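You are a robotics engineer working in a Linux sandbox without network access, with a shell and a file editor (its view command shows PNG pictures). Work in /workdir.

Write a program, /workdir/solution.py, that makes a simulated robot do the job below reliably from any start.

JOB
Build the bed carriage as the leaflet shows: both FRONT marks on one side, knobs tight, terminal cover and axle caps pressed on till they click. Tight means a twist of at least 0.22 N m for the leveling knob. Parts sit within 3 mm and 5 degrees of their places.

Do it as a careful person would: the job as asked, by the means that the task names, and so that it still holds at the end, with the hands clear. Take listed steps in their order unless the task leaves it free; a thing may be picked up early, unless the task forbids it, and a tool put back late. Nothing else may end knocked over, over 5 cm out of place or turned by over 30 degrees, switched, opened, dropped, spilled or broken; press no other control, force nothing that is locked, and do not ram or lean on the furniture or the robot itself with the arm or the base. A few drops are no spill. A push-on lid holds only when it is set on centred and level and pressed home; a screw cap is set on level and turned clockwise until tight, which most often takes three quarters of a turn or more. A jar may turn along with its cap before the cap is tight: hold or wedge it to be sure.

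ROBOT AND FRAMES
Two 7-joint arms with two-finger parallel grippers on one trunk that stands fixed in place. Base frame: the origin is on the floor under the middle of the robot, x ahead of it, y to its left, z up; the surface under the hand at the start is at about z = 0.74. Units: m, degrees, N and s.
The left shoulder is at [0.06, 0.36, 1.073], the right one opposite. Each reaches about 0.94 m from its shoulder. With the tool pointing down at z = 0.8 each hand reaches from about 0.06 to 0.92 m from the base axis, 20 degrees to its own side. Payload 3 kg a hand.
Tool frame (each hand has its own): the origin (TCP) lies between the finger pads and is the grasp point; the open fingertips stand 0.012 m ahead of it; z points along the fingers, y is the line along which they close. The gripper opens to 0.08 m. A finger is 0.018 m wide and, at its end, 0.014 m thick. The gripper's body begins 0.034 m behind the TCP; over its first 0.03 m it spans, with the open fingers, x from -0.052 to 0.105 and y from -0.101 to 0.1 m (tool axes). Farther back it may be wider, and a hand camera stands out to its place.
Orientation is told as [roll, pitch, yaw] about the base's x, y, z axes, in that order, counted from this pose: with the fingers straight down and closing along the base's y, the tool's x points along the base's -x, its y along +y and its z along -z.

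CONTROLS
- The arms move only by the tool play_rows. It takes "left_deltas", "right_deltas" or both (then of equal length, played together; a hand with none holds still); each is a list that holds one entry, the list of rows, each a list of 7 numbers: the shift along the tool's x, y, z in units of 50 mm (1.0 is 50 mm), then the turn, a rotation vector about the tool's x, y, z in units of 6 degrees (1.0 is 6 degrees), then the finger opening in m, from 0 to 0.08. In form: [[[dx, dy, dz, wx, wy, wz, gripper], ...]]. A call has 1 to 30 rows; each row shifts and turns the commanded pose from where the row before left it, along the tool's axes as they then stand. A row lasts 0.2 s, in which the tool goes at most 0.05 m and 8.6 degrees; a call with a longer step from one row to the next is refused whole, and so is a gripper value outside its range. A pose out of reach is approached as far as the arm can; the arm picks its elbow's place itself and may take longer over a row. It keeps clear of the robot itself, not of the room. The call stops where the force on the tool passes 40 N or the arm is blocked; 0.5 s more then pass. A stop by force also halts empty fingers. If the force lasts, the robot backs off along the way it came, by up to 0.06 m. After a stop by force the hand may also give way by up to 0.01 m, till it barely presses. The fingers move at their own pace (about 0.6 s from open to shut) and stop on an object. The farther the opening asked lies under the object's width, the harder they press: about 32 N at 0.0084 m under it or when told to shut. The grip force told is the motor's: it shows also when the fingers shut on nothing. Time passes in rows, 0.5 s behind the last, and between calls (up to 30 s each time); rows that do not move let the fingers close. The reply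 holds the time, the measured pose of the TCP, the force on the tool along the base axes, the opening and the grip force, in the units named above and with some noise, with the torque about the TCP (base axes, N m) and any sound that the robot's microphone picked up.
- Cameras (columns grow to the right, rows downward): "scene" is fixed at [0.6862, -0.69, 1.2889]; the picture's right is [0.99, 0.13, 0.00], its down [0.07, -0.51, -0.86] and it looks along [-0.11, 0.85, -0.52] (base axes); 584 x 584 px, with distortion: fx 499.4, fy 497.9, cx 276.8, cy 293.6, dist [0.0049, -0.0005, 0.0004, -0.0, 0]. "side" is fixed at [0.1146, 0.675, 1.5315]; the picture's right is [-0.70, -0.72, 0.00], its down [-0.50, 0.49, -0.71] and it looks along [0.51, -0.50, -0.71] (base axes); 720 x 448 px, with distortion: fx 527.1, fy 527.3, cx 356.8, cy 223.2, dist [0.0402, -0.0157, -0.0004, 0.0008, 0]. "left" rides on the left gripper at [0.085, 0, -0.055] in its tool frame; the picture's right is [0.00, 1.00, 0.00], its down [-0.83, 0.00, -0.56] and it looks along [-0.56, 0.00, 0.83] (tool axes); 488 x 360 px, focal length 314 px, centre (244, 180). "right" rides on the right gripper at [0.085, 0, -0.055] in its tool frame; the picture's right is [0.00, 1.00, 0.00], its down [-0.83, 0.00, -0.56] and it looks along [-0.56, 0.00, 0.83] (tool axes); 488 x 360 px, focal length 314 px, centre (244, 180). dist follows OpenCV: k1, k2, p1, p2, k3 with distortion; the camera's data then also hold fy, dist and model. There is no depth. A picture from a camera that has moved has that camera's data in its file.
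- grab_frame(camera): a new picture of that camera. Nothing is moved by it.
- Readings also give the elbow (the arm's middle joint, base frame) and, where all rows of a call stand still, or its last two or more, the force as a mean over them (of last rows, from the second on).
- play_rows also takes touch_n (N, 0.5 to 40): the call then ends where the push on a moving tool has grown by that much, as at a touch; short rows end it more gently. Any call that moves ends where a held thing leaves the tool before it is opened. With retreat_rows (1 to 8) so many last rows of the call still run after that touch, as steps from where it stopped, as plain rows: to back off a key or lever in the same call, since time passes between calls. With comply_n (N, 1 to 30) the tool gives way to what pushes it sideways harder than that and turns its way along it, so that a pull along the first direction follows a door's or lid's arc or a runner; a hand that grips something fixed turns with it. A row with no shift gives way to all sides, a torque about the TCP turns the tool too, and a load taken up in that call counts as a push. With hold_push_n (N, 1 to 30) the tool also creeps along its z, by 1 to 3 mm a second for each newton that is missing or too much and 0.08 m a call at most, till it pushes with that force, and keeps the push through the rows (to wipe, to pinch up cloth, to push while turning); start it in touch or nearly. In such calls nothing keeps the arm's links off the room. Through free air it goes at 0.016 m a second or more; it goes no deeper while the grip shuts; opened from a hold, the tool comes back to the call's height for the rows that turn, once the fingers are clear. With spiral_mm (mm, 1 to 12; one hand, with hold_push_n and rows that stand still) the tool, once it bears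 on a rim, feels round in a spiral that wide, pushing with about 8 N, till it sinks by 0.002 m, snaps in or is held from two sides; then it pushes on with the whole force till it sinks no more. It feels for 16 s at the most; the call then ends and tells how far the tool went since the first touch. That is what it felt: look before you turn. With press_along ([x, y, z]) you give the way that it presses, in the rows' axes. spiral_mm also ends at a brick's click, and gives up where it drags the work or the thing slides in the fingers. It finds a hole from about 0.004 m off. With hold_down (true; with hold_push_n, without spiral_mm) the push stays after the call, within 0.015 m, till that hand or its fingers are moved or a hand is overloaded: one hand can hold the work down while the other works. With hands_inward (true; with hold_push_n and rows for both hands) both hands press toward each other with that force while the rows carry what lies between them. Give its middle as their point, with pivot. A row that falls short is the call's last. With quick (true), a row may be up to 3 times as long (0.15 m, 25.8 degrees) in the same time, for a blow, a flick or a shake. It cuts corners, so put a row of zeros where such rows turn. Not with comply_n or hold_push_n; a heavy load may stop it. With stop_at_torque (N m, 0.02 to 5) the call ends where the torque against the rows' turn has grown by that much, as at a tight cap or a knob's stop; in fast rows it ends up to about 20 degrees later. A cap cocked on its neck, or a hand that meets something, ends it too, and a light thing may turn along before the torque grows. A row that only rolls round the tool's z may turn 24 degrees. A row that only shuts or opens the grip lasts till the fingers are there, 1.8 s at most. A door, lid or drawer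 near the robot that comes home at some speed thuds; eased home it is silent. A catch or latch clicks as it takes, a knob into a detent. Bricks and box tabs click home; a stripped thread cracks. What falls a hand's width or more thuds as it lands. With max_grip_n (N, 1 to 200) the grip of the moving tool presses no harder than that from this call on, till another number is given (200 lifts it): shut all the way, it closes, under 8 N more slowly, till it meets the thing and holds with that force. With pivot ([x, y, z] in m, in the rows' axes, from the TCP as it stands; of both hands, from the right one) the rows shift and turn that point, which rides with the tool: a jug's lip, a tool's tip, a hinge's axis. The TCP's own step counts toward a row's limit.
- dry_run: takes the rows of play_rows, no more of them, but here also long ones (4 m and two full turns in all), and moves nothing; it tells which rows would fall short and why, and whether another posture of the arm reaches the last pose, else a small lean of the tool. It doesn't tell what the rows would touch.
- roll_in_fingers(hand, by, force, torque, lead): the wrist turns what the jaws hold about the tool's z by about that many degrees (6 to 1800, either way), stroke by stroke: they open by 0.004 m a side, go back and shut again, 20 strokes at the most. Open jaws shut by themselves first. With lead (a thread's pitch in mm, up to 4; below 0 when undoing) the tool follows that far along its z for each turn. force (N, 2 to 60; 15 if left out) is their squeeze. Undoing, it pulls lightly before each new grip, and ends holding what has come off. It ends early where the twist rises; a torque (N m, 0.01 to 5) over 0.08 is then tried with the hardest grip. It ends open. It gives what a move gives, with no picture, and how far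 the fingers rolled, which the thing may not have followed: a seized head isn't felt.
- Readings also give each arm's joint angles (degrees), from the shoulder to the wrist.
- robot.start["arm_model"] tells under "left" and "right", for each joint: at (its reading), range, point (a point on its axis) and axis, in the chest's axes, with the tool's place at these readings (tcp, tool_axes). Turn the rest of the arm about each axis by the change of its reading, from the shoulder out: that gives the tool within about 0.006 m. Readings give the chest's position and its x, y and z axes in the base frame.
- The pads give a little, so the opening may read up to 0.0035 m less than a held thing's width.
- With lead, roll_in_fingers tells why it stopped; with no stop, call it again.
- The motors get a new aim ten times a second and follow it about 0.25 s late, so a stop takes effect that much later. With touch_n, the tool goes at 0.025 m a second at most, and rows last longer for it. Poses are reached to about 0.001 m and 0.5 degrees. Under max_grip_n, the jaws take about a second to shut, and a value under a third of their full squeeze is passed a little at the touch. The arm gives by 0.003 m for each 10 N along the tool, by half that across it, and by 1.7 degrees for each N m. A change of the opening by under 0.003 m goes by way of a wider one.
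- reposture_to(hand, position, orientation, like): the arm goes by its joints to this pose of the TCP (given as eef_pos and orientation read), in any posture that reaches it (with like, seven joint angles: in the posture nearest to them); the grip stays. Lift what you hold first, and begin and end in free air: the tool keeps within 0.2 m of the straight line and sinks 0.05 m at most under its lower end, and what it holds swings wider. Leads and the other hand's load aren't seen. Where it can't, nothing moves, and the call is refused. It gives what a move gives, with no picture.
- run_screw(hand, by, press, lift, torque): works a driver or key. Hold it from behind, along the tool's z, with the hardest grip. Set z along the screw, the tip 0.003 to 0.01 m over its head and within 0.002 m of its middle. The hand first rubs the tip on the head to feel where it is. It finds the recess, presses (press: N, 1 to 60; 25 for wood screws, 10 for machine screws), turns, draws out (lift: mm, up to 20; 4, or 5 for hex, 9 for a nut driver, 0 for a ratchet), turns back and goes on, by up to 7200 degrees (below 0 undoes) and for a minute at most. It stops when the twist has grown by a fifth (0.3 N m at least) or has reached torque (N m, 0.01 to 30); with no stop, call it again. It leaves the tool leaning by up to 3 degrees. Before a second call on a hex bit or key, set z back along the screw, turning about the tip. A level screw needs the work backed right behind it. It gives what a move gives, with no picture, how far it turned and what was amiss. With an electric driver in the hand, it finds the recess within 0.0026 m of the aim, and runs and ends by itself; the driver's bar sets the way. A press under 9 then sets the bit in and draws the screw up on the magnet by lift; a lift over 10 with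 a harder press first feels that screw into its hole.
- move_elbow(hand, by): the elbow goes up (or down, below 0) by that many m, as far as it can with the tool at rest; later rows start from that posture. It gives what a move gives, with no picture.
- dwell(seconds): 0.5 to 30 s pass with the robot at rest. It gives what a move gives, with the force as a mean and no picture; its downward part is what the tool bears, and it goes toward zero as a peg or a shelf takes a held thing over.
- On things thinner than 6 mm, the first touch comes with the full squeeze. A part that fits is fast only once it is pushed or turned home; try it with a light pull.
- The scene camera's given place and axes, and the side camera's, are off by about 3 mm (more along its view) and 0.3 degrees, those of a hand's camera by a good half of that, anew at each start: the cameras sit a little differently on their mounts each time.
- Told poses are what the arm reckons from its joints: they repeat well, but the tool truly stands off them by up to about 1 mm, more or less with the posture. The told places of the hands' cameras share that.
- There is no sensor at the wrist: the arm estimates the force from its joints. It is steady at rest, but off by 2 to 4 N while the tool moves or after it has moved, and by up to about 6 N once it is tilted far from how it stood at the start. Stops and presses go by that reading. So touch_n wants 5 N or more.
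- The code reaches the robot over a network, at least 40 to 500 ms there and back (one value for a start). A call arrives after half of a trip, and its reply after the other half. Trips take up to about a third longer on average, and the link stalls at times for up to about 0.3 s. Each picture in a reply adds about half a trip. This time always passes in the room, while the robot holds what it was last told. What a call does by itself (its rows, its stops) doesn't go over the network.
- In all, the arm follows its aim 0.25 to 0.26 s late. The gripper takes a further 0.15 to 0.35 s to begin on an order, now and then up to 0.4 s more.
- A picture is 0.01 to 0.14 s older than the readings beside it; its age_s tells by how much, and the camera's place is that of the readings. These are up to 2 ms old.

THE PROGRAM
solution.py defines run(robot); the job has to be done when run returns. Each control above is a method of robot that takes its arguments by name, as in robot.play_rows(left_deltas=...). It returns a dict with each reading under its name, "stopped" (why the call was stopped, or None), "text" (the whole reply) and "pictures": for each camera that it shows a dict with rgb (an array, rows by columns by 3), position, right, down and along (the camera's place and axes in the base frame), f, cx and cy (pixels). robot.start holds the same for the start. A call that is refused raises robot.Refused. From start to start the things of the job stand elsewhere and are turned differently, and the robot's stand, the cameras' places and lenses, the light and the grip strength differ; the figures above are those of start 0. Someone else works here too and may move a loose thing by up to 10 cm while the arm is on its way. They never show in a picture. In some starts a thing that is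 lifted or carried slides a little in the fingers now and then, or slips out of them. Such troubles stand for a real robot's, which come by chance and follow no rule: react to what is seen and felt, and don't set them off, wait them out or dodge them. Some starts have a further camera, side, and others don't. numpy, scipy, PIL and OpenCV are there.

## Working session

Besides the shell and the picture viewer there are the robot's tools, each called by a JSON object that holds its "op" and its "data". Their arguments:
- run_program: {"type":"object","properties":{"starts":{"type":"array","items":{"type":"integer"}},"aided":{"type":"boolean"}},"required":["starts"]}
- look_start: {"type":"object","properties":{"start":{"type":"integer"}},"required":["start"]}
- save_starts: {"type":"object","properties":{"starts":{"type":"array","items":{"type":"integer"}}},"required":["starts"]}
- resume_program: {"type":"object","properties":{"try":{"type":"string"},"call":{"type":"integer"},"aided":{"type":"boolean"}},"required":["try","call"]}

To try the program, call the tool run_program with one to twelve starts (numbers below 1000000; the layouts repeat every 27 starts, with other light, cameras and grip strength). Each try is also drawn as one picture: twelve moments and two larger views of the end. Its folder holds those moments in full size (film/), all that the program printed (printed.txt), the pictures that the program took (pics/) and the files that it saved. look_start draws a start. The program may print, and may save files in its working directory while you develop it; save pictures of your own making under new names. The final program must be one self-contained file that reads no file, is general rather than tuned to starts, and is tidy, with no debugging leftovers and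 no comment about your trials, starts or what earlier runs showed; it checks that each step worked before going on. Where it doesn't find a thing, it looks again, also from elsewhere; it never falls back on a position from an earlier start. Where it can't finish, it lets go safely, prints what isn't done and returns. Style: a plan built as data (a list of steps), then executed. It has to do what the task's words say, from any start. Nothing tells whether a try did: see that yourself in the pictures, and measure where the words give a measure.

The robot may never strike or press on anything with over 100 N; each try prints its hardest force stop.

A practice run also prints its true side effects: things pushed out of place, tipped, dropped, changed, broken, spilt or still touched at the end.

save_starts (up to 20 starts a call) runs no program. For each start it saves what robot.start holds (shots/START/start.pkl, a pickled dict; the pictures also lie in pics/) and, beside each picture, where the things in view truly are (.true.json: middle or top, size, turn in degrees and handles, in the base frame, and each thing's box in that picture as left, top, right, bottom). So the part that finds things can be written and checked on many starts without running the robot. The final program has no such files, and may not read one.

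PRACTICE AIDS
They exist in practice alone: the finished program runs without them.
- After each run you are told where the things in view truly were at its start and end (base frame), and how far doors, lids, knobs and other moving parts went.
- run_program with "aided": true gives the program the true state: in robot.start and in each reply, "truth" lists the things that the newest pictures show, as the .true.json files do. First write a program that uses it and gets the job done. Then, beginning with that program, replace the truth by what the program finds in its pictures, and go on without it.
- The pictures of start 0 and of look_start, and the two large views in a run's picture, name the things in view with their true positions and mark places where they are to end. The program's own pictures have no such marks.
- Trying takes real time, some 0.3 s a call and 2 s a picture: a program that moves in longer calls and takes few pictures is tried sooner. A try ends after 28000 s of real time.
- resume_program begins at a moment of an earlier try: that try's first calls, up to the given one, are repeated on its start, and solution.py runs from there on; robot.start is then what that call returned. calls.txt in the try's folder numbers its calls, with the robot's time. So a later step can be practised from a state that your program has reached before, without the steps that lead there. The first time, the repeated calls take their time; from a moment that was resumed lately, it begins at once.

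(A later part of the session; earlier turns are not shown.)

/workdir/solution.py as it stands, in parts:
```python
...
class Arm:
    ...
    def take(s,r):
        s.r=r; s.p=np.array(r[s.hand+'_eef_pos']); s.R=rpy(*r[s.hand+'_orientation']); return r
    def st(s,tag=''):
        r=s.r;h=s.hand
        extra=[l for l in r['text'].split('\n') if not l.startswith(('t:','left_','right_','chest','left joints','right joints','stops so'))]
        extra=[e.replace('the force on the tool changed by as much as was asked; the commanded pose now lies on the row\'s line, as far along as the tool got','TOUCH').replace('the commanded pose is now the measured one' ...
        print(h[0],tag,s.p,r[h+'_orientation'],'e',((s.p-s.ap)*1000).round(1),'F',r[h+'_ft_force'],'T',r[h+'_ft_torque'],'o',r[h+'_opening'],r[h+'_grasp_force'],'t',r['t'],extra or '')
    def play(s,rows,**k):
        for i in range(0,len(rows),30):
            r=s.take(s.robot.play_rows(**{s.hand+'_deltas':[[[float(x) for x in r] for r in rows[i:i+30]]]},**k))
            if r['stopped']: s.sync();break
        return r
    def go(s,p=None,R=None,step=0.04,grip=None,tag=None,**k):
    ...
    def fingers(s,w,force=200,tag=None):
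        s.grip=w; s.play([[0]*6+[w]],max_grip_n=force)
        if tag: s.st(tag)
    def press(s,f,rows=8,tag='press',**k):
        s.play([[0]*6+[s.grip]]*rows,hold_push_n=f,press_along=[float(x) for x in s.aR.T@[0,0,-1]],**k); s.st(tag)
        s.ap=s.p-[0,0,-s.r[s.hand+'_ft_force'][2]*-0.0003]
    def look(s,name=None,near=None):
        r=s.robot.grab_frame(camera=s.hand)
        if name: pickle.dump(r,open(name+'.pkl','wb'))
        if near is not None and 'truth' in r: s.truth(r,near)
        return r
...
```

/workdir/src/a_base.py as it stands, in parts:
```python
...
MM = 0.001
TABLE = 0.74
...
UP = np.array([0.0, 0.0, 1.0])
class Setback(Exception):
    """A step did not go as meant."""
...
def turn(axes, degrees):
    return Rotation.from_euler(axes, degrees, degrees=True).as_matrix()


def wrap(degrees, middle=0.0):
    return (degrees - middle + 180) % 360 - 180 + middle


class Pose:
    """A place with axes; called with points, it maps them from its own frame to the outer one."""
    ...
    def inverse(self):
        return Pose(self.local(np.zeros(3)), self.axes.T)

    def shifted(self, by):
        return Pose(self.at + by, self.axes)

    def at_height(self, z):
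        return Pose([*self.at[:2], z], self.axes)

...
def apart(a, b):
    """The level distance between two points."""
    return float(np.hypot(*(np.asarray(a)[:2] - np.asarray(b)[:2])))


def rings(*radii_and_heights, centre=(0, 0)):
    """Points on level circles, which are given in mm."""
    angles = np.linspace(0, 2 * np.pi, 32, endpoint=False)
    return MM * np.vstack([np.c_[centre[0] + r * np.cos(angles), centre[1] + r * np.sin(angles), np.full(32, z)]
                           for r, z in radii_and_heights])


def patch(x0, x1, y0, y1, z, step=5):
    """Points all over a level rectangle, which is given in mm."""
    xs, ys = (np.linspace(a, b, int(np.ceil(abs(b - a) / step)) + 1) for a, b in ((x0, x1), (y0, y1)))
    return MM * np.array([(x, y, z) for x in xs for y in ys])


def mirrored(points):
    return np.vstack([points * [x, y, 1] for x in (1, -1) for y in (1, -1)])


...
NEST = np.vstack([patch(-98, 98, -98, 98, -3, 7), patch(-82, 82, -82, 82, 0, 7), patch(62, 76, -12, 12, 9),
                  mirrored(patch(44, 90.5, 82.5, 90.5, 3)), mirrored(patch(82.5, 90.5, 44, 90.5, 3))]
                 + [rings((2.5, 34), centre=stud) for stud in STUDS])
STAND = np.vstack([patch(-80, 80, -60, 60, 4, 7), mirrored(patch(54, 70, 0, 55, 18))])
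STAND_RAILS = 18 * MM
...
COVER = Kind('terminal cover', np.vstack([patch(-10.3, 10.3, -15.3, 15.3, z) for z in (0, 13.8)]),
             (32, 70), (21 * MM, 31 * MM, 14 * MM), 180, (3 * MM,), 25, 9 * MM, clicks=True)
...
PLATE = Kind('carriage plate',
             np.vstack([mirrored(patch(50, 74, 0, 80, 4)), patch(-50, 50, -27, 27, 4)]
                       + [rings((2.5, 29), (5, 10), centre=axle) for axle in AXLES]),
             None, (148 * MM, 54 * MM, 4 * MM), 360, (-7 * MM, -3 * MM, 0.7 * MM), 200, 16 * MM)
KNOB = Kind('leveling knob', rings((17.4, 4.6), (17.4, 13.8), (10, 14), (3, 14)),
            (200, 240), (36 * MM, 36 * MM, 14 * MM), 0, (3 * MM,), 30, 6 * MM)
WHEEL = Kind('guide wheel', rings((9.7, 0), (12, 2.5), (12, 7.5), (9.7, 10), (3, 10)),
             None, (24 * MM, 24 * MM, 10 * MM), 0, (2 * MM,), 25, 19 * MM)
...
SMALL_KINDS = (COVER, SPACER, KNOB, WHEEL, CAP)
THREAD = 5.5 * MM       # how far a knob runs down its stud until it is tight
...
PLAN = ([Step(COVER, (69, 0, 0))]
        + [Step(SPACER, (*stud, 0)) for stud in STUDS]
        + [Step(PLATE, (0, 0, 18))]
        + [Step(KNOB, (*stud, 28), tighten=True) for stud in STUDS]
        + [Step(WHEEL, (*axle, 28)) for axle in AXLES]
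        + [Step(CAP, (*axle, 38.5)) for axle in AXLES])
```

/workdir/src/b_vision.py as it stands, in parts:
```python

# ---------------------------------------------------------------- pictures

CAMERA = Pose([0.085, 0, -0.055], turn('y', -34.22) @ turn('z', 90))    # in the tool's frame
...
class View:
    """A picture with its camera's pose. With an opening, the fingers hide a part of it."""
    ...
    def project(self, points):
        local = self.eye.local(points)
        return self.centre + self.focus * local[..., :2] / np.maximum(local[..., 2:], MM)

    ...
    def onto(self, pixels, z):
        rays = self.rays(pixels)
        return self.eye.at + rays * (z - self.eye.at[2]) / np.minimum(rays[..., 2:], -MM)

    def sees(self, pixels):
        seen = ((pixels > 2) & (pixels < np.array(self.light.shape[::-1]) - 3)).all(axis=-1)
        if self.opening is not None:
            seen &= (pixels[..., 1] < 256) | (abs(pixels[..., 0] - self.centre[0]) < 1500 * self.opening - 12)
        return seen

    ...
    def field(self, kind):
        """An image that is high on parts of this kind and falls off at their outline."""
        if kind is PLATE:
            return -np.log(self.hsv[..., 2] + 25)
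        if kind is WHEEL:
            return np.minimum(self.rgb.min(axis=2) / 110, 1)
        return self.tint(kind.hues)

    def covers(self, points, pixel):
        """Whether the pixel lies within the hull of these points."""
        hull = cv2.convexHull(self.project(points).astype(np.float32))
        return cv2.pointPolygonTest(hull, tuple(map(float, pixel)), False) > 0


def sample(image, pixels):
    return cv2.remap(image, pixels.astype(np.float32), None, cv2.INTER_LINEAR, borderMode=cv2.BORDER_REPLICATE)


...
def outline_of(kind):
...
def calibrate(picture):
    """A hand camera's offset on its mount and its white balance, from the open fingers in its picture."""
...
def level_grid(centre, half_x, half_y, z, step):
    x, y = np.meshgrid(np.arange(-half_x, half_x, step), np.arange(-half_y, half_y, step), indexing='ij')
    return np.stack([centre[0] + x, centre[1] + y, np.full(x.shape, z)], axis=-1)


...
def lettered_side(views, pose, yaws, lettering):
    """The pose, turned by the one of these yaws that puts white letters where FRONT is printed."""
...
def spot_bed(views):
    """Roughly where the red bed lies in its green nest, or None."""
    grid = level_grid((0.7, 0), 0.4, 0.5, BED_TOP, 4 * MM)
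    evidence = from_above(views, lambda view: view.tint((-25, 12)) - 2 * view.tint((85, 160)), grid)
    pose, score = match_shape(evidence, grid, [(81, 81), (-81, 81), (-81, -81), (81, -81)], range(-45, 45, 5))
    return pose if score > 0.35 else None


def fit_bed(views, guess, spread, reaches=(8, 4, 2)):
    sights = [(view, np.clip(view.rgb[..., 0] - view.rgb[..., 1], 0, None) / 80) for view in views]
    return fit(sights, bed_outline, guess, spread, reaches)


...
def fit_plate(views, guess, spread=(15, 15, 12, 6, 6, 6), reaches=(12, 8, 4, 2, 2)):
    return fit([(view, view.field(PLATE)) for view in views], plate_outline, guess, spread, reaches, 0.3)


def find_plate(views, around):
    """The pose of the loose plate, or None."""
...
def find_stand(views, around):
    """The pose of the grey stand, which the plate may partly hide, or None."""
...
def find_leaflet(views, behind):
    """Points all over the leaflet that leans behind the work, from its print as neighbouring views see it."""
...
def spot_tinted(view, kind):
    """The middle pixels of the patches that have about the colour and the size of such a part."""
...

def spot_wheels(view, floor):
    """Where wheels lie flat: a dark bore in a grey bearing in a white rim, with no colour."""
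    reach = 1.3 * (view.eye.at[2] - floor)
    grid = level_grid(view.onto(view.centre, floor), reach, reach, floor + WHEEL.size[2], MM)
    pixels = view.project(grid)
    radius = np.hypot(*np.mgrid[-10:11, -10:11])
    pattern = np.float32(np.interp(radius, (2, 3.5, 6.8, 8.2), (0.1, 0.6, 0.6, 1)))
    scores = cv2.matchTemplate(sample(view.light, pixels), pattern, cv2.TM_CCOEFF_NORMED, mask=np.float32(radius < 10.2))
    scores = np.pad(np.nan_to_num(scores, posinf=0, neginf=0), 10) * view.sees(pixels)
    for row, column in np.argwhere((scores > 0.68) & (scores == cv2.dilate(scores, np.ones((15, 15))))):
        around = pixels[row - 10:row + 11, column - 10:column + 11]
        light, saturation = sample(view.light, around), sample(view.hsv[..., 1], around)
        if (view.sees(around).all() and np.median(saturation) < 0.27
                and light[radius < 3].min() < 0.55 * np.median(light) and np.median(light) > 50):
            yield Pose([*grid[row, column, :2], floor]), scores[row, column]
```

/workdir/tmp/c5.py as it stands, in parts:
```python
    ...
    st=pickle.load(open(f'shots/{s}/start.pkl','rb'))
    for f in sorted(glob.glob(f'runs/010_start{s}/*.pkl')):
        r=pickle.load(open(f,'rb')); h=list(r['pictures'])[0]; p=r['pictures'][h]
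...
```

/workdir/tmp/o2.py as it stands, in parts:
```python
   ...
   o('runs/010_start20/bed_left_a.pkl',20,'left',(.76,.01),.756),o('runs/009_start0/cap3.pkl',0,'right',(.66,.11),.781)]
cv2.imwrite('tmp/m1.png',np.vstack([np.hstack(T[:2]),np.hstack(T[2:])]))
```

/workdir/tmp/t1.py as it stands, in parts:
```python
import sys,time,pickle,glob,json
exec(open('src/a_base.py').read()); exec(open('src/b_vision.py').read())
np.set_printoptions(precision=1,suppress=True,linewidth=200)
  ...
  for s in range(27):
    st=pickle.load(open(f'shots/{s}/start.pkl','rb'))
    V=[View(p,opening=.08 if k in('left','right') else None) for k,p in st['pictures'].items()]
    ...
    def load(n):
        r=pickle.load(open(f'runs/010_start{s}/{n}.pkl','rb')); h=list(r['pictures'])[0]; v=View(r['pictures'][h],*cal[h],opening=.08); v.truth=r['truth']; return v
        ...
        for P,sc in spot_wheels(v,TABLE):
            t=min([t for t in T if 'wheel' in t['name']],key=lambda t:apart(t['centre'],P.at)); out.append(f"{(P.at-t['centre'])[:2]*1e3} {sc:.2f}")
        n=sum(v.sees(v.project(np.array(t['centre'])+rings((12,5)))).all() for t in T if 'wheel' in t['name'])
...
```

```bash
cd /workdir; cat > tmp/t2.py <<'E'
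import sys,time,pickle,glob,json
exec(open('src/a_base.py').read()); exec(open('src/b_vision.py').read())
TP=[];FP=[];FN=[]
for s in(1,3,7,12,16,20):
    st=pickle.load(open(f'shots/{s}/start.pkl','rb')); cal={h:calibrate(st['pictures'][h]) for h in('left','right')}
    for f in sorted(glob.glob(f'runs/010_start{s}/*.pkl')):
        r=pickle.load(open(f,'rb')); h=list(r['pictures'])[0]; v=View(r['pictures'][h],*cal[h],opening=.08)
        W=[np.array(t['centre']) for t in r['truth'] if 'wheel' in t['name']]
        def crop(c,txt):
            g=level_grid(c,.02,.02,.75,.0005); im=sample(v.rgb,v.project(g)).clip(0,255).astype(np.uint8)[::-1,::-1,::-1].copy(); cv2.putText(im,txt,(0,10),0,.35,(0,255,255)); return im
        D=list(spot_wheels(v,TABLE))
        for P,sc in D:
            (TP if any(apart(w,P.at)<.008 for w in W) else FP).append((sc,crop(P.at,f'{sc:.2f}')))
        for w in W:
            if v.sees(v.project(w+rings((12,5)))).all() and not any(apart(w,P.at)<.008 for P,_ in D): FN.append((0,crop(w,'FN')))
print(len(TP),len(FP),len(FN),np.percentile([t[0] for t in TP],[0,5,25,50]))
TP.sort(key=lambda t:t[0])
rows=[]
for L in(TP[:16],FP,FN):
    L=[i for _,i in L]
    while len(L)%16: L.append(np.zeros((80,80,3),np.uint8))
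    rows+=[np.hstack(L[i:i+16]) for i in range(0,len(L),16)]
cv2.imwrite('tmp/m1.png',np.vstack(rows))
E
python3 tmp/t2.py
```

```text
74 9 15 [0.6920315  0.73545576 0.82804218 0.88119489]
```

View /workdir/tmp/m1.png

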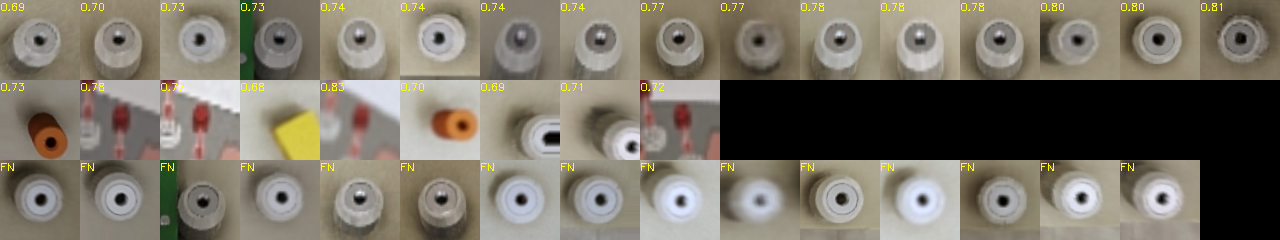

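```bash
cd /workdir; python3 - <<'E'
s=open('src/b_vision.py').read()
i=s.index('def spot_wheels')
s=s[:i]+'''def spot_wheels(view, floor):
    """Where wheels lie flat: a dark bore in the middle of an even disc with no colour."""
    reach = 1.3 * (view.eye.at[2] - floor)
    grid = level_grid(view.onto(view.centre, floor), reach, reach, floor + WHEEL.size[2], MM)
    pixels = view.project(grid)
    light, seen = sample(view.light, pixels), view.sees(pixels)
    radius = np.hypot(*np.mgrid[-10:11, -10:11])
    bore, bearing, rim = radius < 2.1, abs(radius - 5.5) < 1.2, abs(radius - 9.3) < 0.8
    contrast = seen * (1 - cv2.filter2D(light, -1, bore / bore.sum())
                       / (1 + cv2.filter2D(light, -1, bearing / bearing.sum())))
    for row, column in np.argwhere((contrast > 0.2) & (contrast == cv2.dilate(contrast, np.ones((13, 13))))):
        window = np.s_[row - 10:row + 11, column - 10:column + 11]
        if seen[window].shape != radius.shape or not seen[window].all():
            continue
        disc, colour = light[window], sample(view.hsv[..., 1], pixels[window])
        grey = np.median(disc[bearing])
        if (np.percentile(colour[radius < 10], 85) < 0.3 and grey > 40 and disc[bearing].std() < 0.2 * grey
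                and np.percentile(disc[rim], 12) > 0.8 * grey and disc[rim].std() < 0.25 * disc[rim].mean()):
            yield Pose([*grid[row, column, :2], floor]), contrast[row, column]

'''
open('src/b_vision.py','w').write(s)
E
python3 tmp/t2.py
```

```text
82 206 8 [0.45198774 0.62276014 0.76173861 0.80859834]
```

View /workdir/tmp/m1.png

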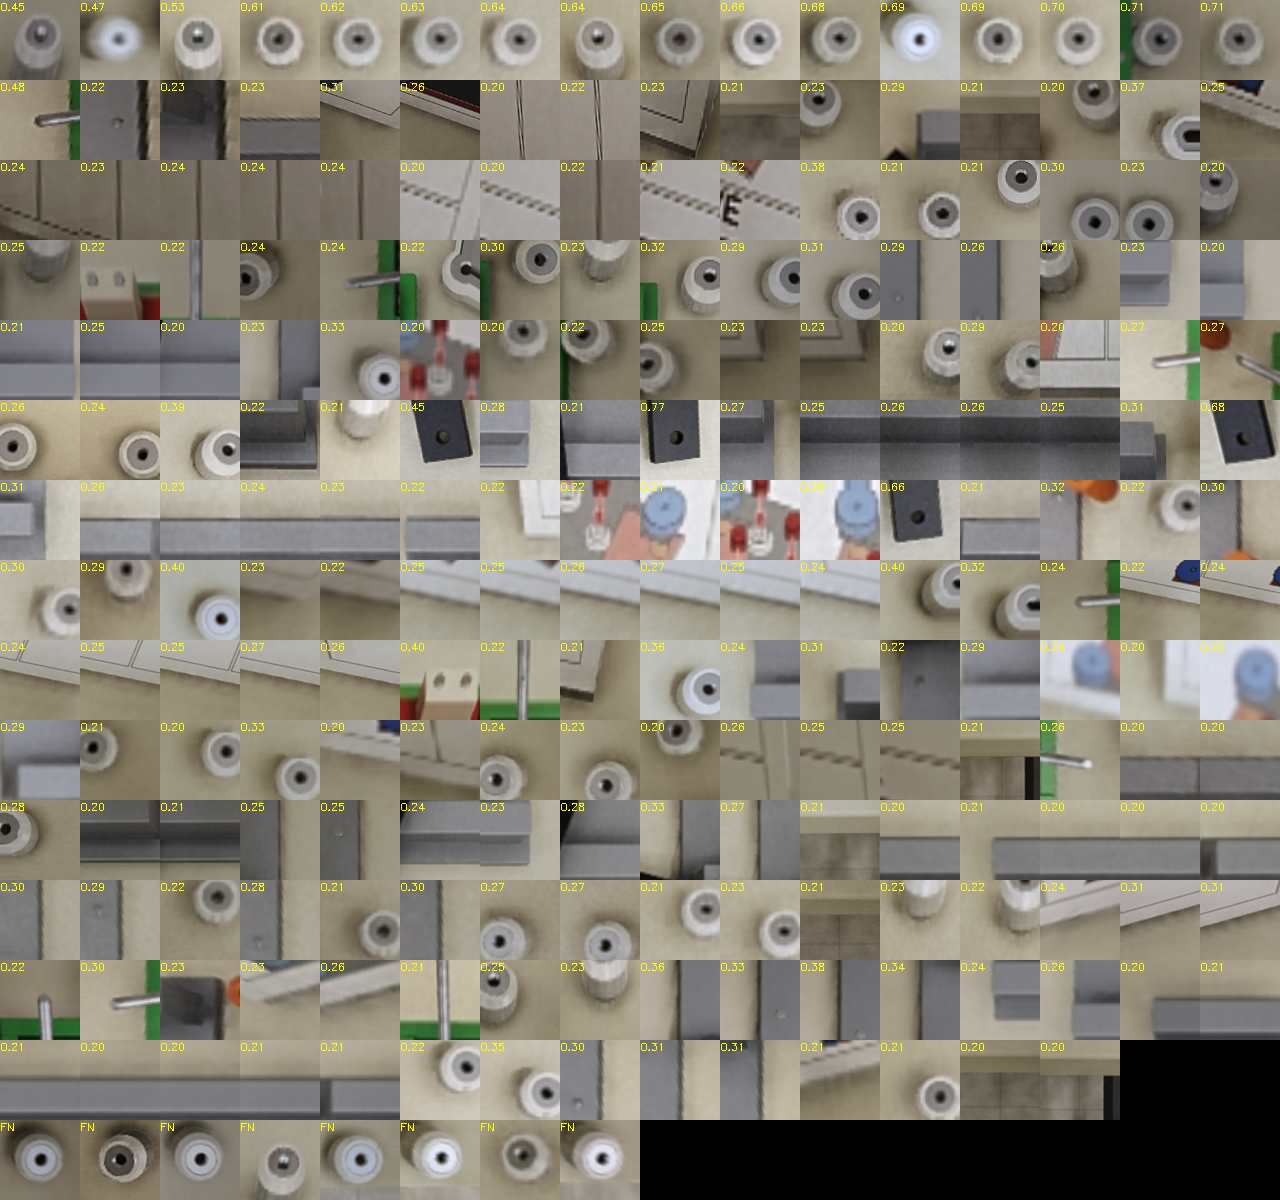

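```bash
cd /workdir; python3 - <<'E'
s=open('src/b_vision.py').read()
s=s.replace("(contrast > 0.2)","(contrast > 0.42)")
s=s.replace("""        grey = np.median(disc[bearing])
        if (np.percentile(colour[radius < 10], 85) < 0.3 and grey > 40 and disc[bearing].std() < 0.2 * grey
                and np.percentile(disc[rim], 12) > 0.8 * grey and disc[rim].std() < 0.25 * disc[rim].mean()):
""","""        if (np.percentile(colour[radius < 10], 85) < 0.3 and np.percentile(disc[rim], 15) > 0.6 * np.median(light[seen])
                and all(disc[ring].std() < 0.27 * disc[ring].mean() for ring in (bearing, rim))):
""")
open('src/b_vision.py','w').write(s)
E
python3 tmp/t2.py
```

```text
89 33 1 [0.45198774 0.61667687 0.75984842 0.80829239]
```

View /workdir/tmp/m1.png

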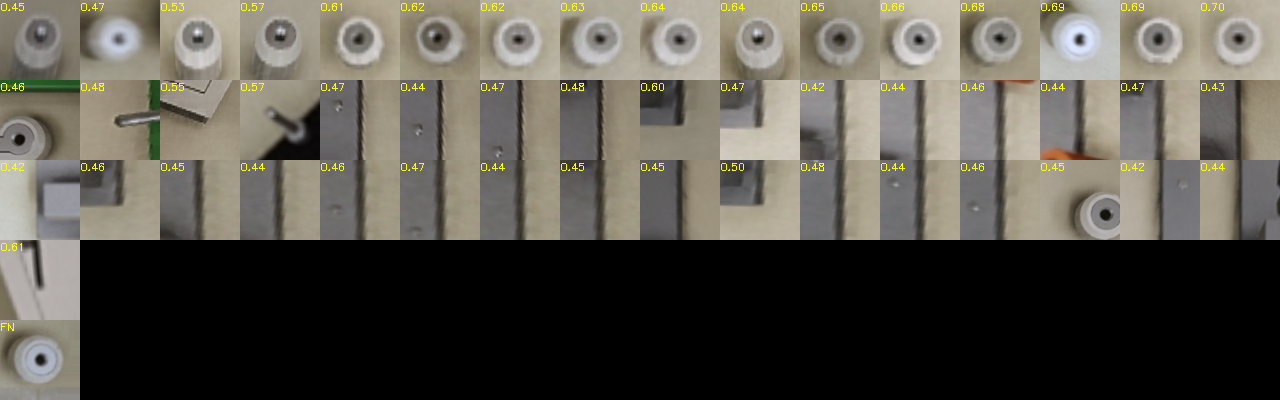

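```bash
cd /workdir; python3 - <<'E'
s=open('src/b_vision.py').read()
s=s.replace("""                and all(disc[ring].std() < 0.27 * disc[ring].mean() for ring in (bearing, rim))):
""","""                and disc[bore].mean() < 0.66 * disc[bearing].min() and disc[rim].std() < 0.27 * disc[rim].mean()):
""")
open('src/b_vision.py','w').write(s)
E
python3 tmp/t2.py; cat runs/009_start0/solution.py | sed -n '52,120p'; cat runs/009_start0/printed.txt | cut -c1-260 | head -30
```

```text
88 0 2 [0.46622092 0.62133353 0.76551901 0.80859834]
STUD=[BED+[a,b,0] for a in(.062,-.062) for b in(.068,-.068)]
import time
def run(robot):
    L=Arm(robot,'left'); R=Arm(robot,'right',0.054)
    t0=time.time()
    def tr():
        r=R.look(); t=[t for t in r['truth'] if 'knob' in t['name'] and t['centre'][2]>0.77][0]; print('   knob',t['centre'],t['yaw'],t['tilt'],t['foot_top_z'],'wall %.0f'%(time.time()-t0))
    def roll(deg,g): 
        n=int(np.ceil(abs(deg)/24)); return [[0,0,0,0,0,deg/n/6,g]]*n
    R.go([0.598,0.0415,0.790],rpy(0,0,-92))
    R.play(roll(-300,0.046)); R.st('back')
    R.play([[0]*6+[0]]+roll(300,0)+[[0]*6+[0.046]]+roll(-300,0.046),max_grip_n=200,stop_at_torque=0.3); R.st('stroke'); tr()
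    R.play([[0]*6+[0]]+roll(100,0)+[[0]*6+[0.046]],max_grip_n=200); R.st('stroke'); tr()
    for tq in (0.12,0.22,0.3,0.4,0.6,1.0):
        R.play([[0]*6+[0]]); R.play([[0,0,0,0,0,0.5,0]]*20,stop_at_torque=tq); R.st('tq %s'%tq); R.play([[0]*6+[0.046]]); tr()
        y=R.r['right_orientation'][2]
        R.play(roll(-((y-110+180)%360-180)*-1,0.046))
    R.take(robot.roll_in_fingers(hand='right',by=90,force=30,torque=0.5,lead=0.8)); R.st('roll'); tr()
    R.sync(); R.grip=0.046; R.dz(0.05); R.go(R=rpy())
    def put(k,ax,name,w,z0):
        R.go([*k,0.84],rpy(),grip=w); R.go([*k,z0],step=0.02,tag='at '+name); R.fingers(0,25,'shut'); R.dz(0.084)
        R.go(ax+[0,0,0.84]); R.dz(-0.012,tag='over'); R.look(name+'0',name)
        R.dz(-0.04,step=0.005,touch_n=5,tag='touch'); R.look(name+'1',name)
        R.press(10,spiral_mm=3,rows=2); R.look(name+'2',name)
    ax=np.array([0.6605,0.1092,0])+[0,-0.021,0]
    put([0.689,-0.263],ax,'wheel',0.036,0.754)
    R.fingers(0.036); R.go([*R.ap[:2],0.84]); R.look('wheel3','wheel'); R.sync()
    put([0.605,-0.064],ax,'cap',0.03,0.756)
    R.press(20,rows=4); R.look(None,'cap')
    R.fingers(0.03); R.go([*R.ap[:2],0.84]); R.look('cap3','cap'); R.sync()
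    print('wall',time.time()-t0)
r back [0.5976 0.0418 0.7901] [0.2, -0.1, -151.3] e [-0.4  0.3  0.1] F [0.7, -0.2, 0.2] T [0.09, 0.16, -0.08] o 0.0461 0.0 t 353.3 
r stroke [0.5978 0.0415 0.79  ] [0.2, -0.2, -151.6] e [-0.2  0.   0. ] F [-0.5, -0.5, 0.3] T [0.01, -0.11, -0.1] o 0.0459 0.1 t 360.4 
   knob [0.598, 0.041, 0.783] 48.0 0 [0.776, 0.79] wall 29
r stroke [0.5977 0.0413 0.7895] [0.1, 0.1, 108.0] e [-0.3 -0.2 -0.5] F [-0.2, 0.6, 0.3] T [-0.01, 0.02, 0.0] o 0.0461 0.1 t 364.1 
   knob [0.598, 0.041, 0.783] -53.0 0 [0.776, 0.79] wall 42
r tq 0.12 [0.5971 0.0417 0.7894] [0.1, 0.1, 48.4] e [-0.9  0.2 -0.6] F [-3.0, -2.3, -0.3] T [0.22, 0.14, -0.05] o 0.0352 31.9 t 371.5 
   knob [0.599, 0.041, 0.783] -112.0 0 [0.776, 0.79] wall 74
r tq 0.22 [0.5976 0.0418 0.7895] [0.1, 0.2, 92.7] e [0. 0. 0.] F [-1.4, -1.4, 1.0] T [0.11, -0.04, -0.25] o 0.0348 31.6 t 379.9 ['row 7 (right hand): the torque grew by the amount asked; SYNC']
   knob [0.598, 0.041, 0.783] -130.0 0 [0.776, 0.79] wall 98
r tq 0.3 [0.5974 0.042  0.7897] [0.0, 0.2, 107.5] e [0. 0. 0.] F [-0.9, -1.6, 1.6] T [0.18, -0.05, -0.14] o 0.035 31.5 t 386.6 ['row 3 (right hand): the torque grew by the amount asked; SYNC']
   knob [0.598, 0.041, 0.783] -133.0 0 [0.776, 0.79] wall 115
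r tq 0.4 [0.5972 0.0421 0.7897] [0.2, 0.1, 82.1] e [0. 0. 0.] F [0.6, 0.8, 0.0] T [0.01, -0.22, -0.18] o 0.0348 31.8 t 396.2 ['row 11 (right hand): the torque grew by the amount asked; SYNC']
   knob [0.598, 0.042, 0.783] -139.0 0 [0.776, 0.79] wall 142
r tq 0.6 [0.5966 0.0426 0.7901] [0.2, 0.1, 50.4] e [-0.6  0.5  0.4] F [1.7, 0.5, -0.7] T [-0.01, 0.08, 0.04] o 0.035 32.2 t 407.7 
   knob [0.598, 0.042, 0.783] -142.0 0 [0.776, 0.79] wall 175
r tq 1.0 [0.5967 0.0428 0.7898] [0.1, 0.1, 49.9] e [-0.5  0.7  0.1] F [0.1, -1.2, 0.2] T [0.25, 0.03, 0.07] o 0.035 32.0 t 418.2 
   knob [0.598, 0.042, 0.783] -143.0 0 [0.776, 0.79] wall 204
r roll [0.5967 0.0428 0.7897] [0.0, 0.1, 20.3] e [-0.5  0.7  0. ] F [1.5, -0.1, 0.3] T [0.01, 0.16, -0.1] o 0.053 0.1 t 432.1 ['fingers rolled: 90.0', 'strokes: 2']
   knob [0.598, 0.042, 0.783] -145.0 0 [0.776, 0.79] wall 239
r at wheel [ 0.6883 -0.263   0.7544] [0.0, 0.1, -0.2] e [-0.7  0.   0.4] F [0.7, 0.0, 1.5] T [0.11, 0.08, -0.08] o 0.0361 0.0 t 439.8 
r shut [ 0.6881 -0.2631  0.7543] [0.0, 0.1, -0.2] e [-0.9 -0.1  0.3] F [0.7, 0.9, 0.5] T [0.01, 0.07, -0.08] o 0.0231 24.7 t 441.5 
r over [0.6602 0.0881 0.8271] [0.0, 0.1, -0.3] e [-0.3 -0.1 -0.9] F [1.1, -0.4, 1.2] T [0.15, 0.08, 0.03] o 0.0231 24.2 t 446.9 
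    truth wheel [0.661, 0.087, 0.818] 87.0 0 [0.813, 0.823]
r touch [0.6602 0.0883 0.813 ] [-0.1, 0.1, -0.3] e [0. 0. 0.] F [1.1, -0.5, -0.7] T [0.09, 0.22, 0.04] o 0.0231 24.8 t 449.5 ['row 6 (right hand): TOUCH']
    truth wheel [0.661, 0.088, 0.804] 87.0 1 [0.799, 0.809]
r press [0.6598 0.089  0.7951] [0.1, -0.3, -0.3] e [0. 0. 0.] F [0.0, -0.4, 1.9] T [0.21, 0.21, 0.05] o 0.0231 24.5 t 453.8 ['the right tool went since the first touch: [-0.0003, 0.0, -0.0172]', 'row 2 (right hand): it sank and bears again, or is held from two
    truth wheel [0.661, 0.089, 0.786] 87.0 0 [0.781, 0.791]
    truth wheel [0.661, 0.089, 0.786] 87.0 0 [0.781, 0.791]
r at cap [ 0.6054 -0.0638  0.7568] [0.1, -0.2, -0.2] e [0.4 0.2 0.8] F [3.1, 1.4, 2.2] T [-0.02, 0.29, -0.06] o 0.0302 0.1 t 461.8 
r shut [ 0.6054 -0.064   0.7569] [0.1, -0.2, -0.2] e [0.4 0.  0.9] F [3.3, 1.2, 0.9] T [0.01, 0.33, -0.08] o 0.0133 21.6 t 464.1 
```

```bash
cd /workdir; cat > src/c_world.py <<'E'

# ---------------------------------------------------------------- what lies where

@dataclass(eq=False)
class Thing:
    kind: Kind
    pose: Pose
    clear: bool = True      # its outline was made out, so its pose is known
    distance: float = 0.0   # from the camera that saw it best

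    def points(self):
        return self.pose(self.kind.solid)


class Bench:
    """What is known of the table: the fixtures, the loose parts and those already fitted."""

    def __init__(self, bed):
        self.bed = bed
        self.stand = None
        self.leaflet = np.zeros((0, 3))
        self.loose = []
        self.fitted = {}

    def seat(self, step, bed=None):
        return (bed or self.bed) * Pose(MM * np.array(step.seat))

    def parts(self, kind):
        return [thing for thing in self.loose if thing.kind is kind]

    def obstacles(self, but=None):
        things = [thing for thing in self.loose + list(self.fitted.values()) if thing is not but]
        return np.vstack([self.bed(NEST), self.leaflet] + ([self.stand(STAND)] if self.stand else [])
                         + [thing.points() for thing in things])

    def spot(self, view, kind):
        """The loose parts of a small kind that this picture shows whole."""
        masks = [self.leaflet, self.bed(patch(-84, 84, -84, 84, 0, 168))]
        masks += [thing.points() for thing in self.fitted.values()]
        if kind is WHEEL:
            guesses = [pose for pose, _ in spot_wheels(view, TABLE)]
        else:
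            guesses = [Pose(view.onto(pixel, TABLE + kind.size[2] / 2)).at_height(TABLE)
                       for pixel in spot_tinted(view, kind)]
        for guess in guesses:
            middle, offset = view.project(guess.at + kind.size[2] / 2 * UP), guess.at - self.bed.at
            if (abs(offset[0]) > 0.3 or abs(offset[1]) > 0.62 or not view.sees(view.project(guess(kind.solid))).all()
                    or any(len(mask) and view.covers(mask, middle) for mask in masks)):
                continue
            pose, share = (guess, 1) if kind is WHEEL else max(
                (fit([(view, view.field(kind))], outline_of(kind), guess.turned(yaw), (9, 9, 0, 0, 0, kind.symmetry / 6))
                 for yaw in range(0, kind.symmetry or 1, 45)), key=lambda result: result[1])
            yield Thing(kind, pose, share > 0.65, np.linalg.norm(pose.at - view.eye.at))

    def notice(self, view):
        """Brings the small loose parts up to date from a picture, and returns those that it shows."""
        wanted = {step.kind for step in PLAN if step not in self.fitted}
        seen = [thing for kind in SMALL_KINDS if kind in wanted for thing in self.spot(view, kind)]
        fresh = list(seen)
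        for old in [thing for thing in self.loose if thing.kind is not PLATE]:
            new = next((thing for thing in fresh
                        if thing.kind is old.kind and apart(thing.pose.at, old.pose.at) < 13 * MM), None)
            if new is None:
                if np.linalg.norm(old.pose.at - view.eye.at) < 0.2 and self.shows(view, old):
                    self.loose.remove(old)
            elif (new.clear, -new.distance) >= (old.clear, -max(old.distance, 0.2)):
                self.loose.remove(old)
            else:
                fresh.remove(new)
        self.loose += fresh
        return seen

    def shows(self, view, thing):
        """Whether nothing known keeps this thing from being seen."""
        middle = view.project(thing.pose.at)
        blinds = [self.bed(NEST)] + [other.points() for other in self.parts(PLATE) + list(self.fitted.values())]
        return (view.sees(view.project(thing.pose(1.3 * thing.kind.solid))).all()
                and not any(view.covers(points, middle) for points in blinds))

    def free_places(self, thing, near):
        """Poses at which a part can be set down with room round it, the nearest to a point first."""
        obstacles = self.obstacles(but=thing)
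        places = []
        if thing.kind is PLATE and self.stand:
            others = np.vstack([self.bed(NEST)] + [other.points() for other in self.loose if other is not thing])
            for y, yaw in product((0, 20, -20, 35), (0, 180)):
                place = (self.stand * Pose([0, y * MM, STAND_RAILS])).turned(yaw)
                if (abs(place.local(others)[:, :2]) > (0.09, 0.095)).any(axis=1).all():
                    places.append(place)
        on_table = np.vstack([self.bed(NEST), self.known_ground])
        ground = cv2.convexHull(np.float32(on_table[:, :2]))
        room = np.array([0.095, 0.1]) if thing.kind is PLATE else np.array([0.045, 0.045])
        grid = level_grid(self.bed.at, 0.25, 0.55, TABLE, 0.015).reshape(-1, 3)
        for at in sorted(grid, key=lambda at: apart(at, near)):
            place = Pose(at, self.bed.axes)
            if (cv2.pointPolygonTest(ground, tuple(at[:2]), True) > room[0] - 0.04
                    and all(apart(at, other.at) > 0.025 for other in places)
                    and (abs(place.local(obstacles)[:, :2]) > room).any(axis=1).all()):
                places.append(place)
                if len(places) >= 16:
                    break
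        return places

E
python3 - <<'E'
s=open('/workdir/src/c_world.py').read()
s=s.replace("""        self.loose = []
        self.fitted = {}
""","""        self.ground = bed(NEST)     # points that are known to lie over the table
        self.loose = []
        self.fitted = {}
""").replace("""        on_table = np.vstack([self.bed(NEST), self.known_ground])
        ground = cv2.convexHull(np.float32(on_table[:, :2]))
""","""        ground = cv2.convexHull(np.float32(self.ground[:, :2]))
""")
open('/workdir/src/c_world.py','w').write(s)
E
cat > src/d_hand.py <<'E'

# ---------------------------------------------------------------- the hands

DOWN = np.diag([-1.0, 1.0, -1.0])
CRUISE = TABLE + 0.095      # height of the TCP at which a hand and its load pass over the work
STRETCH = 0.712             # the farthest that a wrist gets from its shoulder
ROOM = 2.5 * MM             # the least room that a hand needs beside it


def tool_axes(yaw=0.0, lean=0.0):
    """The tool pointing down; a positive lean lifts its camera's side."""
    return turn('xyz', [0, lean, yaw]) @ DOWN


def gripper_boxes(inner, outer):
    """The half of the gripper at y > 0, as (low, high) corners; its pad sweeps between two openings."""
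    near, far = inner / MM / 2, outer / MM / 2
    return MM * np.array([
        [(-9, near, -4), (9, far + 14, 12)], [(-10, near, -14), (10, far + 21, -4)],    # pad, slanted shank
        [(-11, near, -36), (11, far + 29, -14)], [(-22, -1, -55), (22, 102, -34)],      # finger's root, palm
        [(-33, -1, -110), (33, 105, -55)], [(-55, -1, -280), (55, 95, -107)],           # housing, wrist
        [(-53, -1, -80), (-30, 30, -41)], [(30, -1, -95), (107, 25, -45)]])             # sensor, camera


def room_around(tool, boxes, obstacles):
    """The gap between the gripper at this pose and the nearest obstacle. Less of it is needed below than beside."""
    lowest = tool.at[2] + np.minimum(boxes[:, 0] * [1, 0, 1] * tool.axes[2], boxes[:, 1] * [1, 0, 1] * tool.axes[2]).sum(
        axis=1) - boxes[:, 1, 1] * abs(tool.axes[2, 1])
    if lowest.min() < TABLE:
        return -1.0
    local = tool.local(obstacles - 2 * MM * UP)
    local[:, 1] = abs(local[:, 1])
    local = local[(local < (0.12, 0.12, 0.025)).all(axis=1) & (local[:, 0] > -0.07)][:, None]
    return np.maximum(boxes[:, 0] - local, local - boxes[:, 1]).max(axis=2).min(initial=0.012)


class Hand:
    """One arm with its gripper and camera."""

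    def __init__(self, robot, side):
        self.robot, self.side = robot, side
        self.sign = 1 if side == 'left' else -1
        self.shoulder = np.array([0.06, 0.36 * self.sign, 1.073])
        self.rest = Pose([0.45, 0.48 * self.sign, 1.0], DOWN)
        self.mount, self.gain = calibrate(robot.start['pictures'][side])
        self.read(robot.start)
        self.aim, self.gap = self.pose, 0.08    # the commanded pose and opening
        self.load = None                        # the thing in its fingers, posed in the tool's frame
        self.heard_click = False

    def read(self, reply):
        self.pose = Pose(reply[f'{self.side}_eef_pos'], turn('xyz', reply[f'{self.side}_orientation']) @ DOWN)
        self.opening = reply[f'{self.side}_opening']

    def look(self):
        picture = self.robot.grab_frame(camera=self.side)['pictures'][self.side]
        return View(picture, self.mount, self.gain, self.opening)

    def bearing(self, at):
        return np.degrees(np.arctan2(at[1] - self.shoulder[1], at[0] - self.shoulder[0]))

    def angles(self, pose):
        """Roll, pitch and yaw, with the yaw counted the way that the wrist gets there."""
        roll, pitch, yaw = Rotation.from_matrix(pose.axes @ DOWN).as_euler('xyz', degrees=True)
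        return np.array([roll, pitch, wrap(yaw, self.bearing(pose.at) - 45 * self.sign)])

    def twist(self, pose):
        return (self.angles(pose)[2] - self.bearing(pose.at)) * self.sign

    def stretch(self, pose):
        wrist = pose.local(self.shoulder) + (0, 0, 0.207)
        return np.hypot(wrist[2], np.hypot(*wrist[:2]) - 0.088)

    def reaches(self, pose):
        return self.stretch(pose) <= STRETCH and -205 <= self.twist(pose) <= 110 and pose.at[1] * self.sign > -0.24

    def path(self, poses, pace=0.045):
        """The poses, a row apart, from the commanded one through these."""
        result = []
        for a, b in zip([self.aim] + poses, poses):
            start, change = self.angles(a), self.angles(b) - self.angles(a)
            count = int(np.ceil(max(np.linalg.norm(b.at - a.at) / pace, np.linalg.norm(change) / 7.5) - 1e-6))
            result += [Pose(a.at + (b.at - a.at) * k / count, turn('xyz', start + change * k / count) @ DOWN)
                       for k in range(1, count + 1)]
        return result

    def rows(self, poses, gap=None, pace=0.045):
        """Rows through these poses, which count as commanded from here on."""
        self.gap = self.gap if gap is None else gap
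        rows = []
        for pose in self.path(poses, pace):
            step = self.aim.inverse() * pose
            rows.append([*step.at / 0.05, *Rotation.from_matrix(step.axes).as_rotvec(degrees=True) / 6, self.gap])
            self.aim = pose
        return rows

    def play(self, rows, **options):
        """Plays rows and returns why they were stopped, if they were."""
        for first in range(0, len(rows), 30):
            batch = np.array(rows[first:first + 30], float).tolist()
            reply = self.robot.play_rows(**{f'{self.side}_deltas': [batch]}, **options)
            self.read(reply)
            self.heard_click |= 'snap' in reply['text'] or 'click' in reply['text']
            if reply['stopped'] or 'hold_push_n' in options:
                self.aim = self.pose
            if self.load and ('left the tool' in reply['text'] or self.opening < 8 * MM):
                kind, self.load = self.load.kind, None
                raise Setback(f'the {kind.name} left the fingers')
            if reply['stopped']:
                return reply['stopped']
        return None

    def move(self, rows):
        """Plays rows through free air."""
        stopped = self.play(rows)
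        if stopped:
            raise Setback(f'the {self.side} hand was stopped: {stopped}')
        if np.linalg.norm(self.pose.at - self.aim.at) < 3 * MM:
            self.aim = self.aim.shifted(0.3 * (self.pose.at - self.aim.at))

    def feel(self, poses, force, pace):
        """Moves slowly through these poses; returns whether a touch ended it."""
        return bool(self.play(self.rows(poses, pace=pace), touch_n=force))

    def press(self, force, **options):
        self.play([[0] * 6 + [self.gap]] * 3, hold_push_n=force, press_along=(-UP @ self.aim.axes).tolist(), **options)

    def set_fingers(self, gap, force=200):
        self.gap = gap
        if gap:
            self.load = None
        self.play([[0] * 6 + [gap]], max_grip_n=force)


# ---------------------------------------------------------------- choosing grasps

@dataclass(frozen=True)
class Grip:
    """A way to hold an upright part. The tool leans about the line along which its fingers close."""
    kind: Kind
    yaw: float
    lean: float
    shift: float
    tip: float

    @property
    def width(self):
        return self.kind.size[self.yaw % 180 == 0]

    @property
    def cost(self):
        return (abs(self.lean) / 8 + abs(self.shift) / self.kind.size[0] * 7 + self.kind.tips.index(self.tip) / 2
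                + (self.yaw == 90))

    def tool(self, part, yaw=0):
        """The tool's pose for a part at this pose; yaw is a turn that leaves the part the same."""
        lean = np.radians(self.lean)
        height = self.tip + 12 * MM * np.cos(lean) + 9 * MM * abs(np.sin(lean))
        return part.turned(self.yaw + yaw) * Pose([self.shift, 0, height], tool_axes(0, self.lean))


def grips_for(kind):
    yaws = {0: (0,), 180: (0, 90), 360: (0, 180)}[kind.symmetry]
    shifts = {PLATE: (0, 12, -12, 24, -24), COVER: (0, 4, -4, 8, -8)}.get(kind, (0, 3.5, -3.5))
    leans = (0, -10, 10, -15, 15, 20, 25, 30, 35)
    return sorted((Grip(kind, yaw, lean, shift * MM, tip) for yaw, lean, shift, tip
                   in product(yaws, leans, shifts, kind.tips)), key=lambda grip: grip.cost)


@dataclass
class Transfer:
    """How one hand takes a thing to a place: the tool's poses at both ends."""
    hand: Hand
    thing: Thing
    grip: Grip
    start: Pose
    end: Pose
    cost: float

    @property
    def opening(self):
        return self.grip.width + (12 if self.thing.kind is PLATE else 9) * MM


def best_stance(hand, grip, part, obstacles):
    """The easiest pose of the tool for this grip on a part at this pose, with its cost; or (None, infinity)."""
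    def effort(tool):
        return (abs(hand.twist(tool)) / 120 + abs(hand.angles(tool)[2] - hand.angles(hand.aim)[2]) / 400
                + max(0, hand.stretch(tool) - 0.7) / 0.008)

    tools = [grip.tool(part, yaw) for yaw in range(0, 360, grip.kind.symmetry or 15)]
    boxes = gripper_boxes(grip.width, grip.width + 9 * MM)
    best, least = None, np.inf
    for cost, tool in sorted(((effort(tool), tool) for tool in tools if hand.reaches(tool)), key=lambda pair: pair[0]):
        if cost >= least:
            break
        room = room_around(tool, boxes, obstacles)
        cost += max(0, 7 * MM - room) / (2 * MM)
        if room >= ROOM and cost < least:
            best, least = tool, cost
    return best, least


def plan_transfer(bench, hands, things, place, active=None):
    """The easiest way to take one of these things to a place, or None."""
    best = None
    for thing in things:
        obstacles = bench.obstacles(but=thing)
        over = thing.pose.local(obstacles)
        if thing.kind is not PLATE and ((np.hypot(*over[:, :2].T) < thing.kind.size[0] / 2) & (over[:, 2] > 0.011)).any():
            continue
        at_start, at_end = (obstacles[np.hypot(*(obstacles - pose.at)[:, :2].T) < 0.25] for pose in (thing.pose, place))
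        for hand, grip in product(hands, grips_for(thing.kind)):
            cost = grip.cost + apart(thing.pose.at, place.at) + 0.5 * (hand is not active)
            if best and cost >= best.cost:
                continue
            end, end_cost = best_stance(hand, grip, place, at_end)
            start, start_cost = best_stance(hand, grip, thing.pose, at_start) if end else (None, np.inf)
            if start and (best is None or cost + start_cost + end_cost < best.cost):
                best = Transfer(hand, thing, grip, start, end, cost + start_cost + end_cost)
    return best


def plan_strokes(hand, knob, obstacles):
    """The tool's pose at the start of a clockwise stroke on a knob, and that stroke's sweep; or (None, 0)."""
    boxes = gripper_boxes(KNOB.size[0], KNOB.size[0] + 10 * MM)
    best, sweep = None, 0
    for lean in (0, 10, -10, 15, 20, 25, 30, 35):
        grip, first, run = Grip(KNOB, 0, lean, 0, KNOB.tips[0]), None, 0
        top = hand.bearing(knob.at) + (105 if hand.sign > 0 else 200)
        for yaw in top - np.arange(0, 306, 5):
            tool = grip.tool(Pose(knob.at), yaw)
            if hand.reaches(tool) and room_around(tool, boxes, obstacles) >= ROOM:
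                first, run = (first, run + 5) if first else (tool, 0)
                if sweep < run <= 285:
                    best, sweep = first, run
            else:
                first = None
        if sweep >= 100:
            break
    return best, sweep

E
cat > src/e_job.py <<'E'

# ---------------------------------------------------------------- the job

class Builder:
    def __init__(self, robot):
        self.robot = robot
        self.hands = [Hand(robot, 'left'), Hand(robot, 'right')]
        self.hand = self.hands[0]
        self.bench = None

    # ---- getting about

    def use(self, hand):
        """Makes this the working hand; the other goes to its rest."""
        for other in self.hands:
            if other is not hand and np.linalg.norm(other.aim.at - other.rest.at) > 0.01:
                self.travel(other, other.rest, 0.08)
        self.hand = hand
        return hand

    def travel(self, hand, goal, gap=None):
        """Goes up, across and down to a pose; where the straight way is not free, by a point nearer the robot."""
        height = CRUISE + (0.02 if hand.load and hand.load.kind is PLATE else 0)
        start, end = (pose.at_height(max(pose.at[2], height)) for pose in (hand.aim, goal))
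        obstacles = self.bench.leaflet if self.bench else np.zeros((0, 3))
        boxes = gripper_boxes(0, 0.08)
        if hand.load and hand.load.kind is PLATE:
            boxes = np.vstack([boxes, [[(-0.095, -0.001, -0.03), (0.095, 0.08, 0.03)]]])
        routes = [[start, end]]
        for back in (0.05, 0.1, 0.16, 0.22):
            via = (start.at + end.at) / 2 - (back, 0, 0)
            routes.append([start, Pose(via, start.axes), Pose(via, end.axes), end])
        route = next((route for route in routes if all(
            hand.stretch(pose) < STRETCH + 3 * MM and room_around(pose, boxes, obstacles) > 5 * MM
            for pose in hand.path(route))), routes[-1])
        hand.move(hand.rows(route[:1]) + hand.rows(route[1:], gap) + hand.rows([goal], pace=0.025))

    def look_from(self, hand, eye, lean=10):
        """A picture with the hand's camera at this point, or as near to it as the arm gets."""
        axes = tool_axes(0, lean)
        pose = Pose(eye - axes @ CAMERA.at, axes)
        while hand.stretch(pose) > STRETCH - 0.01:
            pose = pose.shifted((hand.shoulder - pose.at) * (0.01, 0.01, 0))
        self.travel(self.use(hand), pose, 0.08)
        return hand.look()

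    # ---- finding things

    def find_bench(self):
        views = [View(picture, opening=0.08 if name in ('left', 'right') else None)
                 for name, picture in self.robot.start['pictures'].items()]
        bed = spot_bed(views)
        for hand, x in product(self.hands, (0.4, 0.55)):
            bed = bed or spot_bed([self.look_from(hand, [x, 0.12 * hand.sign, TABLE + 0.42])])
        if bed is None:
            raise Setback('the bed was not found')
        self.bench = bench = Bench(bed)
        views = self.sweep()
        bed, share = fit_bed(views[1:-1], bed, (8, 8, 0, 0, 0, 4))
        if share < 0.5:
            raise Setback('the edges of the bed were not made out')
        bench.bed = lettered_side(views, bed, (0, 90, 180, 270), mirrored(patch(57, 63, 22, 40, 0, 1))[-2 * 133:])
        bench.leaflet = find_leaflet(views, bench.bed.at[0] + 0.09)
        bench.stand = find_stand(views, bench.bed.at)
        self.take_stock(views)
        bench.ground = np.vstack([bench.bed(NEST)] + [thing.points() for thing in bench.loose if thing.clear]
                                 + ([bench.stand(STAND)] if bench.stand else []))

    def sweep(self, back=0.17):
        """Pictures of the whole work area, in their order from left to right."""
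        views = []
        for hand in sorted(self.hands, key=lambda hand: hand is not self.hand):
            views += [self.look_from(hand, self.bench.bed.at + (-back, y, 0.36))
                      for y in ((0.12, 0.27, 0.42) if hand.sign > 0 else (-0.03, -0.18, -0.33))]
        return sorted(views, key=lambda view: -view.eye.at[1])

    def take_stock(self, views):
        bench = self.bench
        bench.loose = []
        if not any(step.kind is PLATE for step in bench.fitted):
            plate = find_plate(views, bench.bed.at)
            bench.loose += [Thing(PLATE, plate)] if plate else []
        for view in views:
            bench.notice(view)

    def locate_bed(self, view):
        """The bed's pose as this hand sees it from close by, which takes out the arm's own small errors."""
        view.opening, opening = 0, view.opening
        plate = next((step for step in self.bench.fitted if step.kind is PLATE), None)
        if plate:
            pose, share = fit_plate([view], self.bench.seat(plate), (2, 2, 0.5, 0, 0, 0.2), (9, 4, 2))
            pose = pose * Pose(-MM * np.array(plate.seat))
        else:
            pose, share = fit_bed([view], self.bench.bed, (2, 2, 0.5, 0, 0, 0.2), (9, 4, 2))
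        view.opening = opening
        return pose if share > 0.35 and apart(pose.at, self.bench.bed.at) < 5 * MM else self.bench.bed

    def is_seated(self, step, view):
        kind, seat = step.kind, self.bench.seat(step)
        if kind is PLATE:
            pose, share = fit_plate([view], seat, (3, 3, 2, 1, 1, 1), (9, 4, 2))
        else:
            pose, share = fit([(view, view.field(kind))], outline_of(kind), seat, (3, 3, 0, 0, 0, 0))
        return share > 0.45 and np.linalg.norm(pose.at - seat.at) < 4.5 * MM

    # ---- handling

    def pick(self, transfer, place):
        """Looks at the thing from just above, takes it, and returns the transfer as it then stands."""
        bench, kind = self.bench, transfer.thing.kind
        for _ in range(4):
            hand, thing = self.use(transfer.hand), transfer.thing
            self.travel(hand, transfer.start.at_height(CRUISE + (0.03 if kind is PLATE else 0)), transfer.opening)
            view, expected = hand.look(), thing.pose.at
            seen = [other for other in bench.notice(view) if other.kind is kind and other.clear and other in bench.loose]
            if kind is PLATE:
                thing.pose, share = fit_plate([view], thing.pose, (4, 4, 2, 1, 1, 2))
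                seen = [thing] if share > 0.55 else []
            thing = min(seen, key=lambda other: apart(other.pose.at, expected), default=None)
            transfer = thing and plan_transfer(bench, self.hands, [thing], place, hand)
            if not transfer:
                raise Setback(f'the {kind.name} can no longer be taken where it was seen')
            if transfer.hand is hand and apart(thing.pose.at, expected) < 0.02:
                break
        else:
            raise Setback(f'the {kind.name} was seen elsewhere each time')
        self.travel(hand, transfer.start.shifted((0.045 if kind is PLATE else 0.03) * UP), transfer.opening)
        if hand.feel([transfer.start], 8, 0.005) and hand.pose.at[2] > transfer.start.at[2] + 1.5 * MM:
            raise Setback(f'the hand met something on its way to the {kind.name}')
        hand.set_fingers(0, kind.squeeze)
        if not -4 * MM < hand.opening - transfer.grip.width < 1.5 * MM:
            raise Setback(f'the fingers did not shut on the {kind.name}')
        bench.loose.remove(thing)
        held = hand.pose.inverse() * thing.pose
        hand.load = Thing(kind, held.shifted([0, -held.at[1], 0]))
        return transfer

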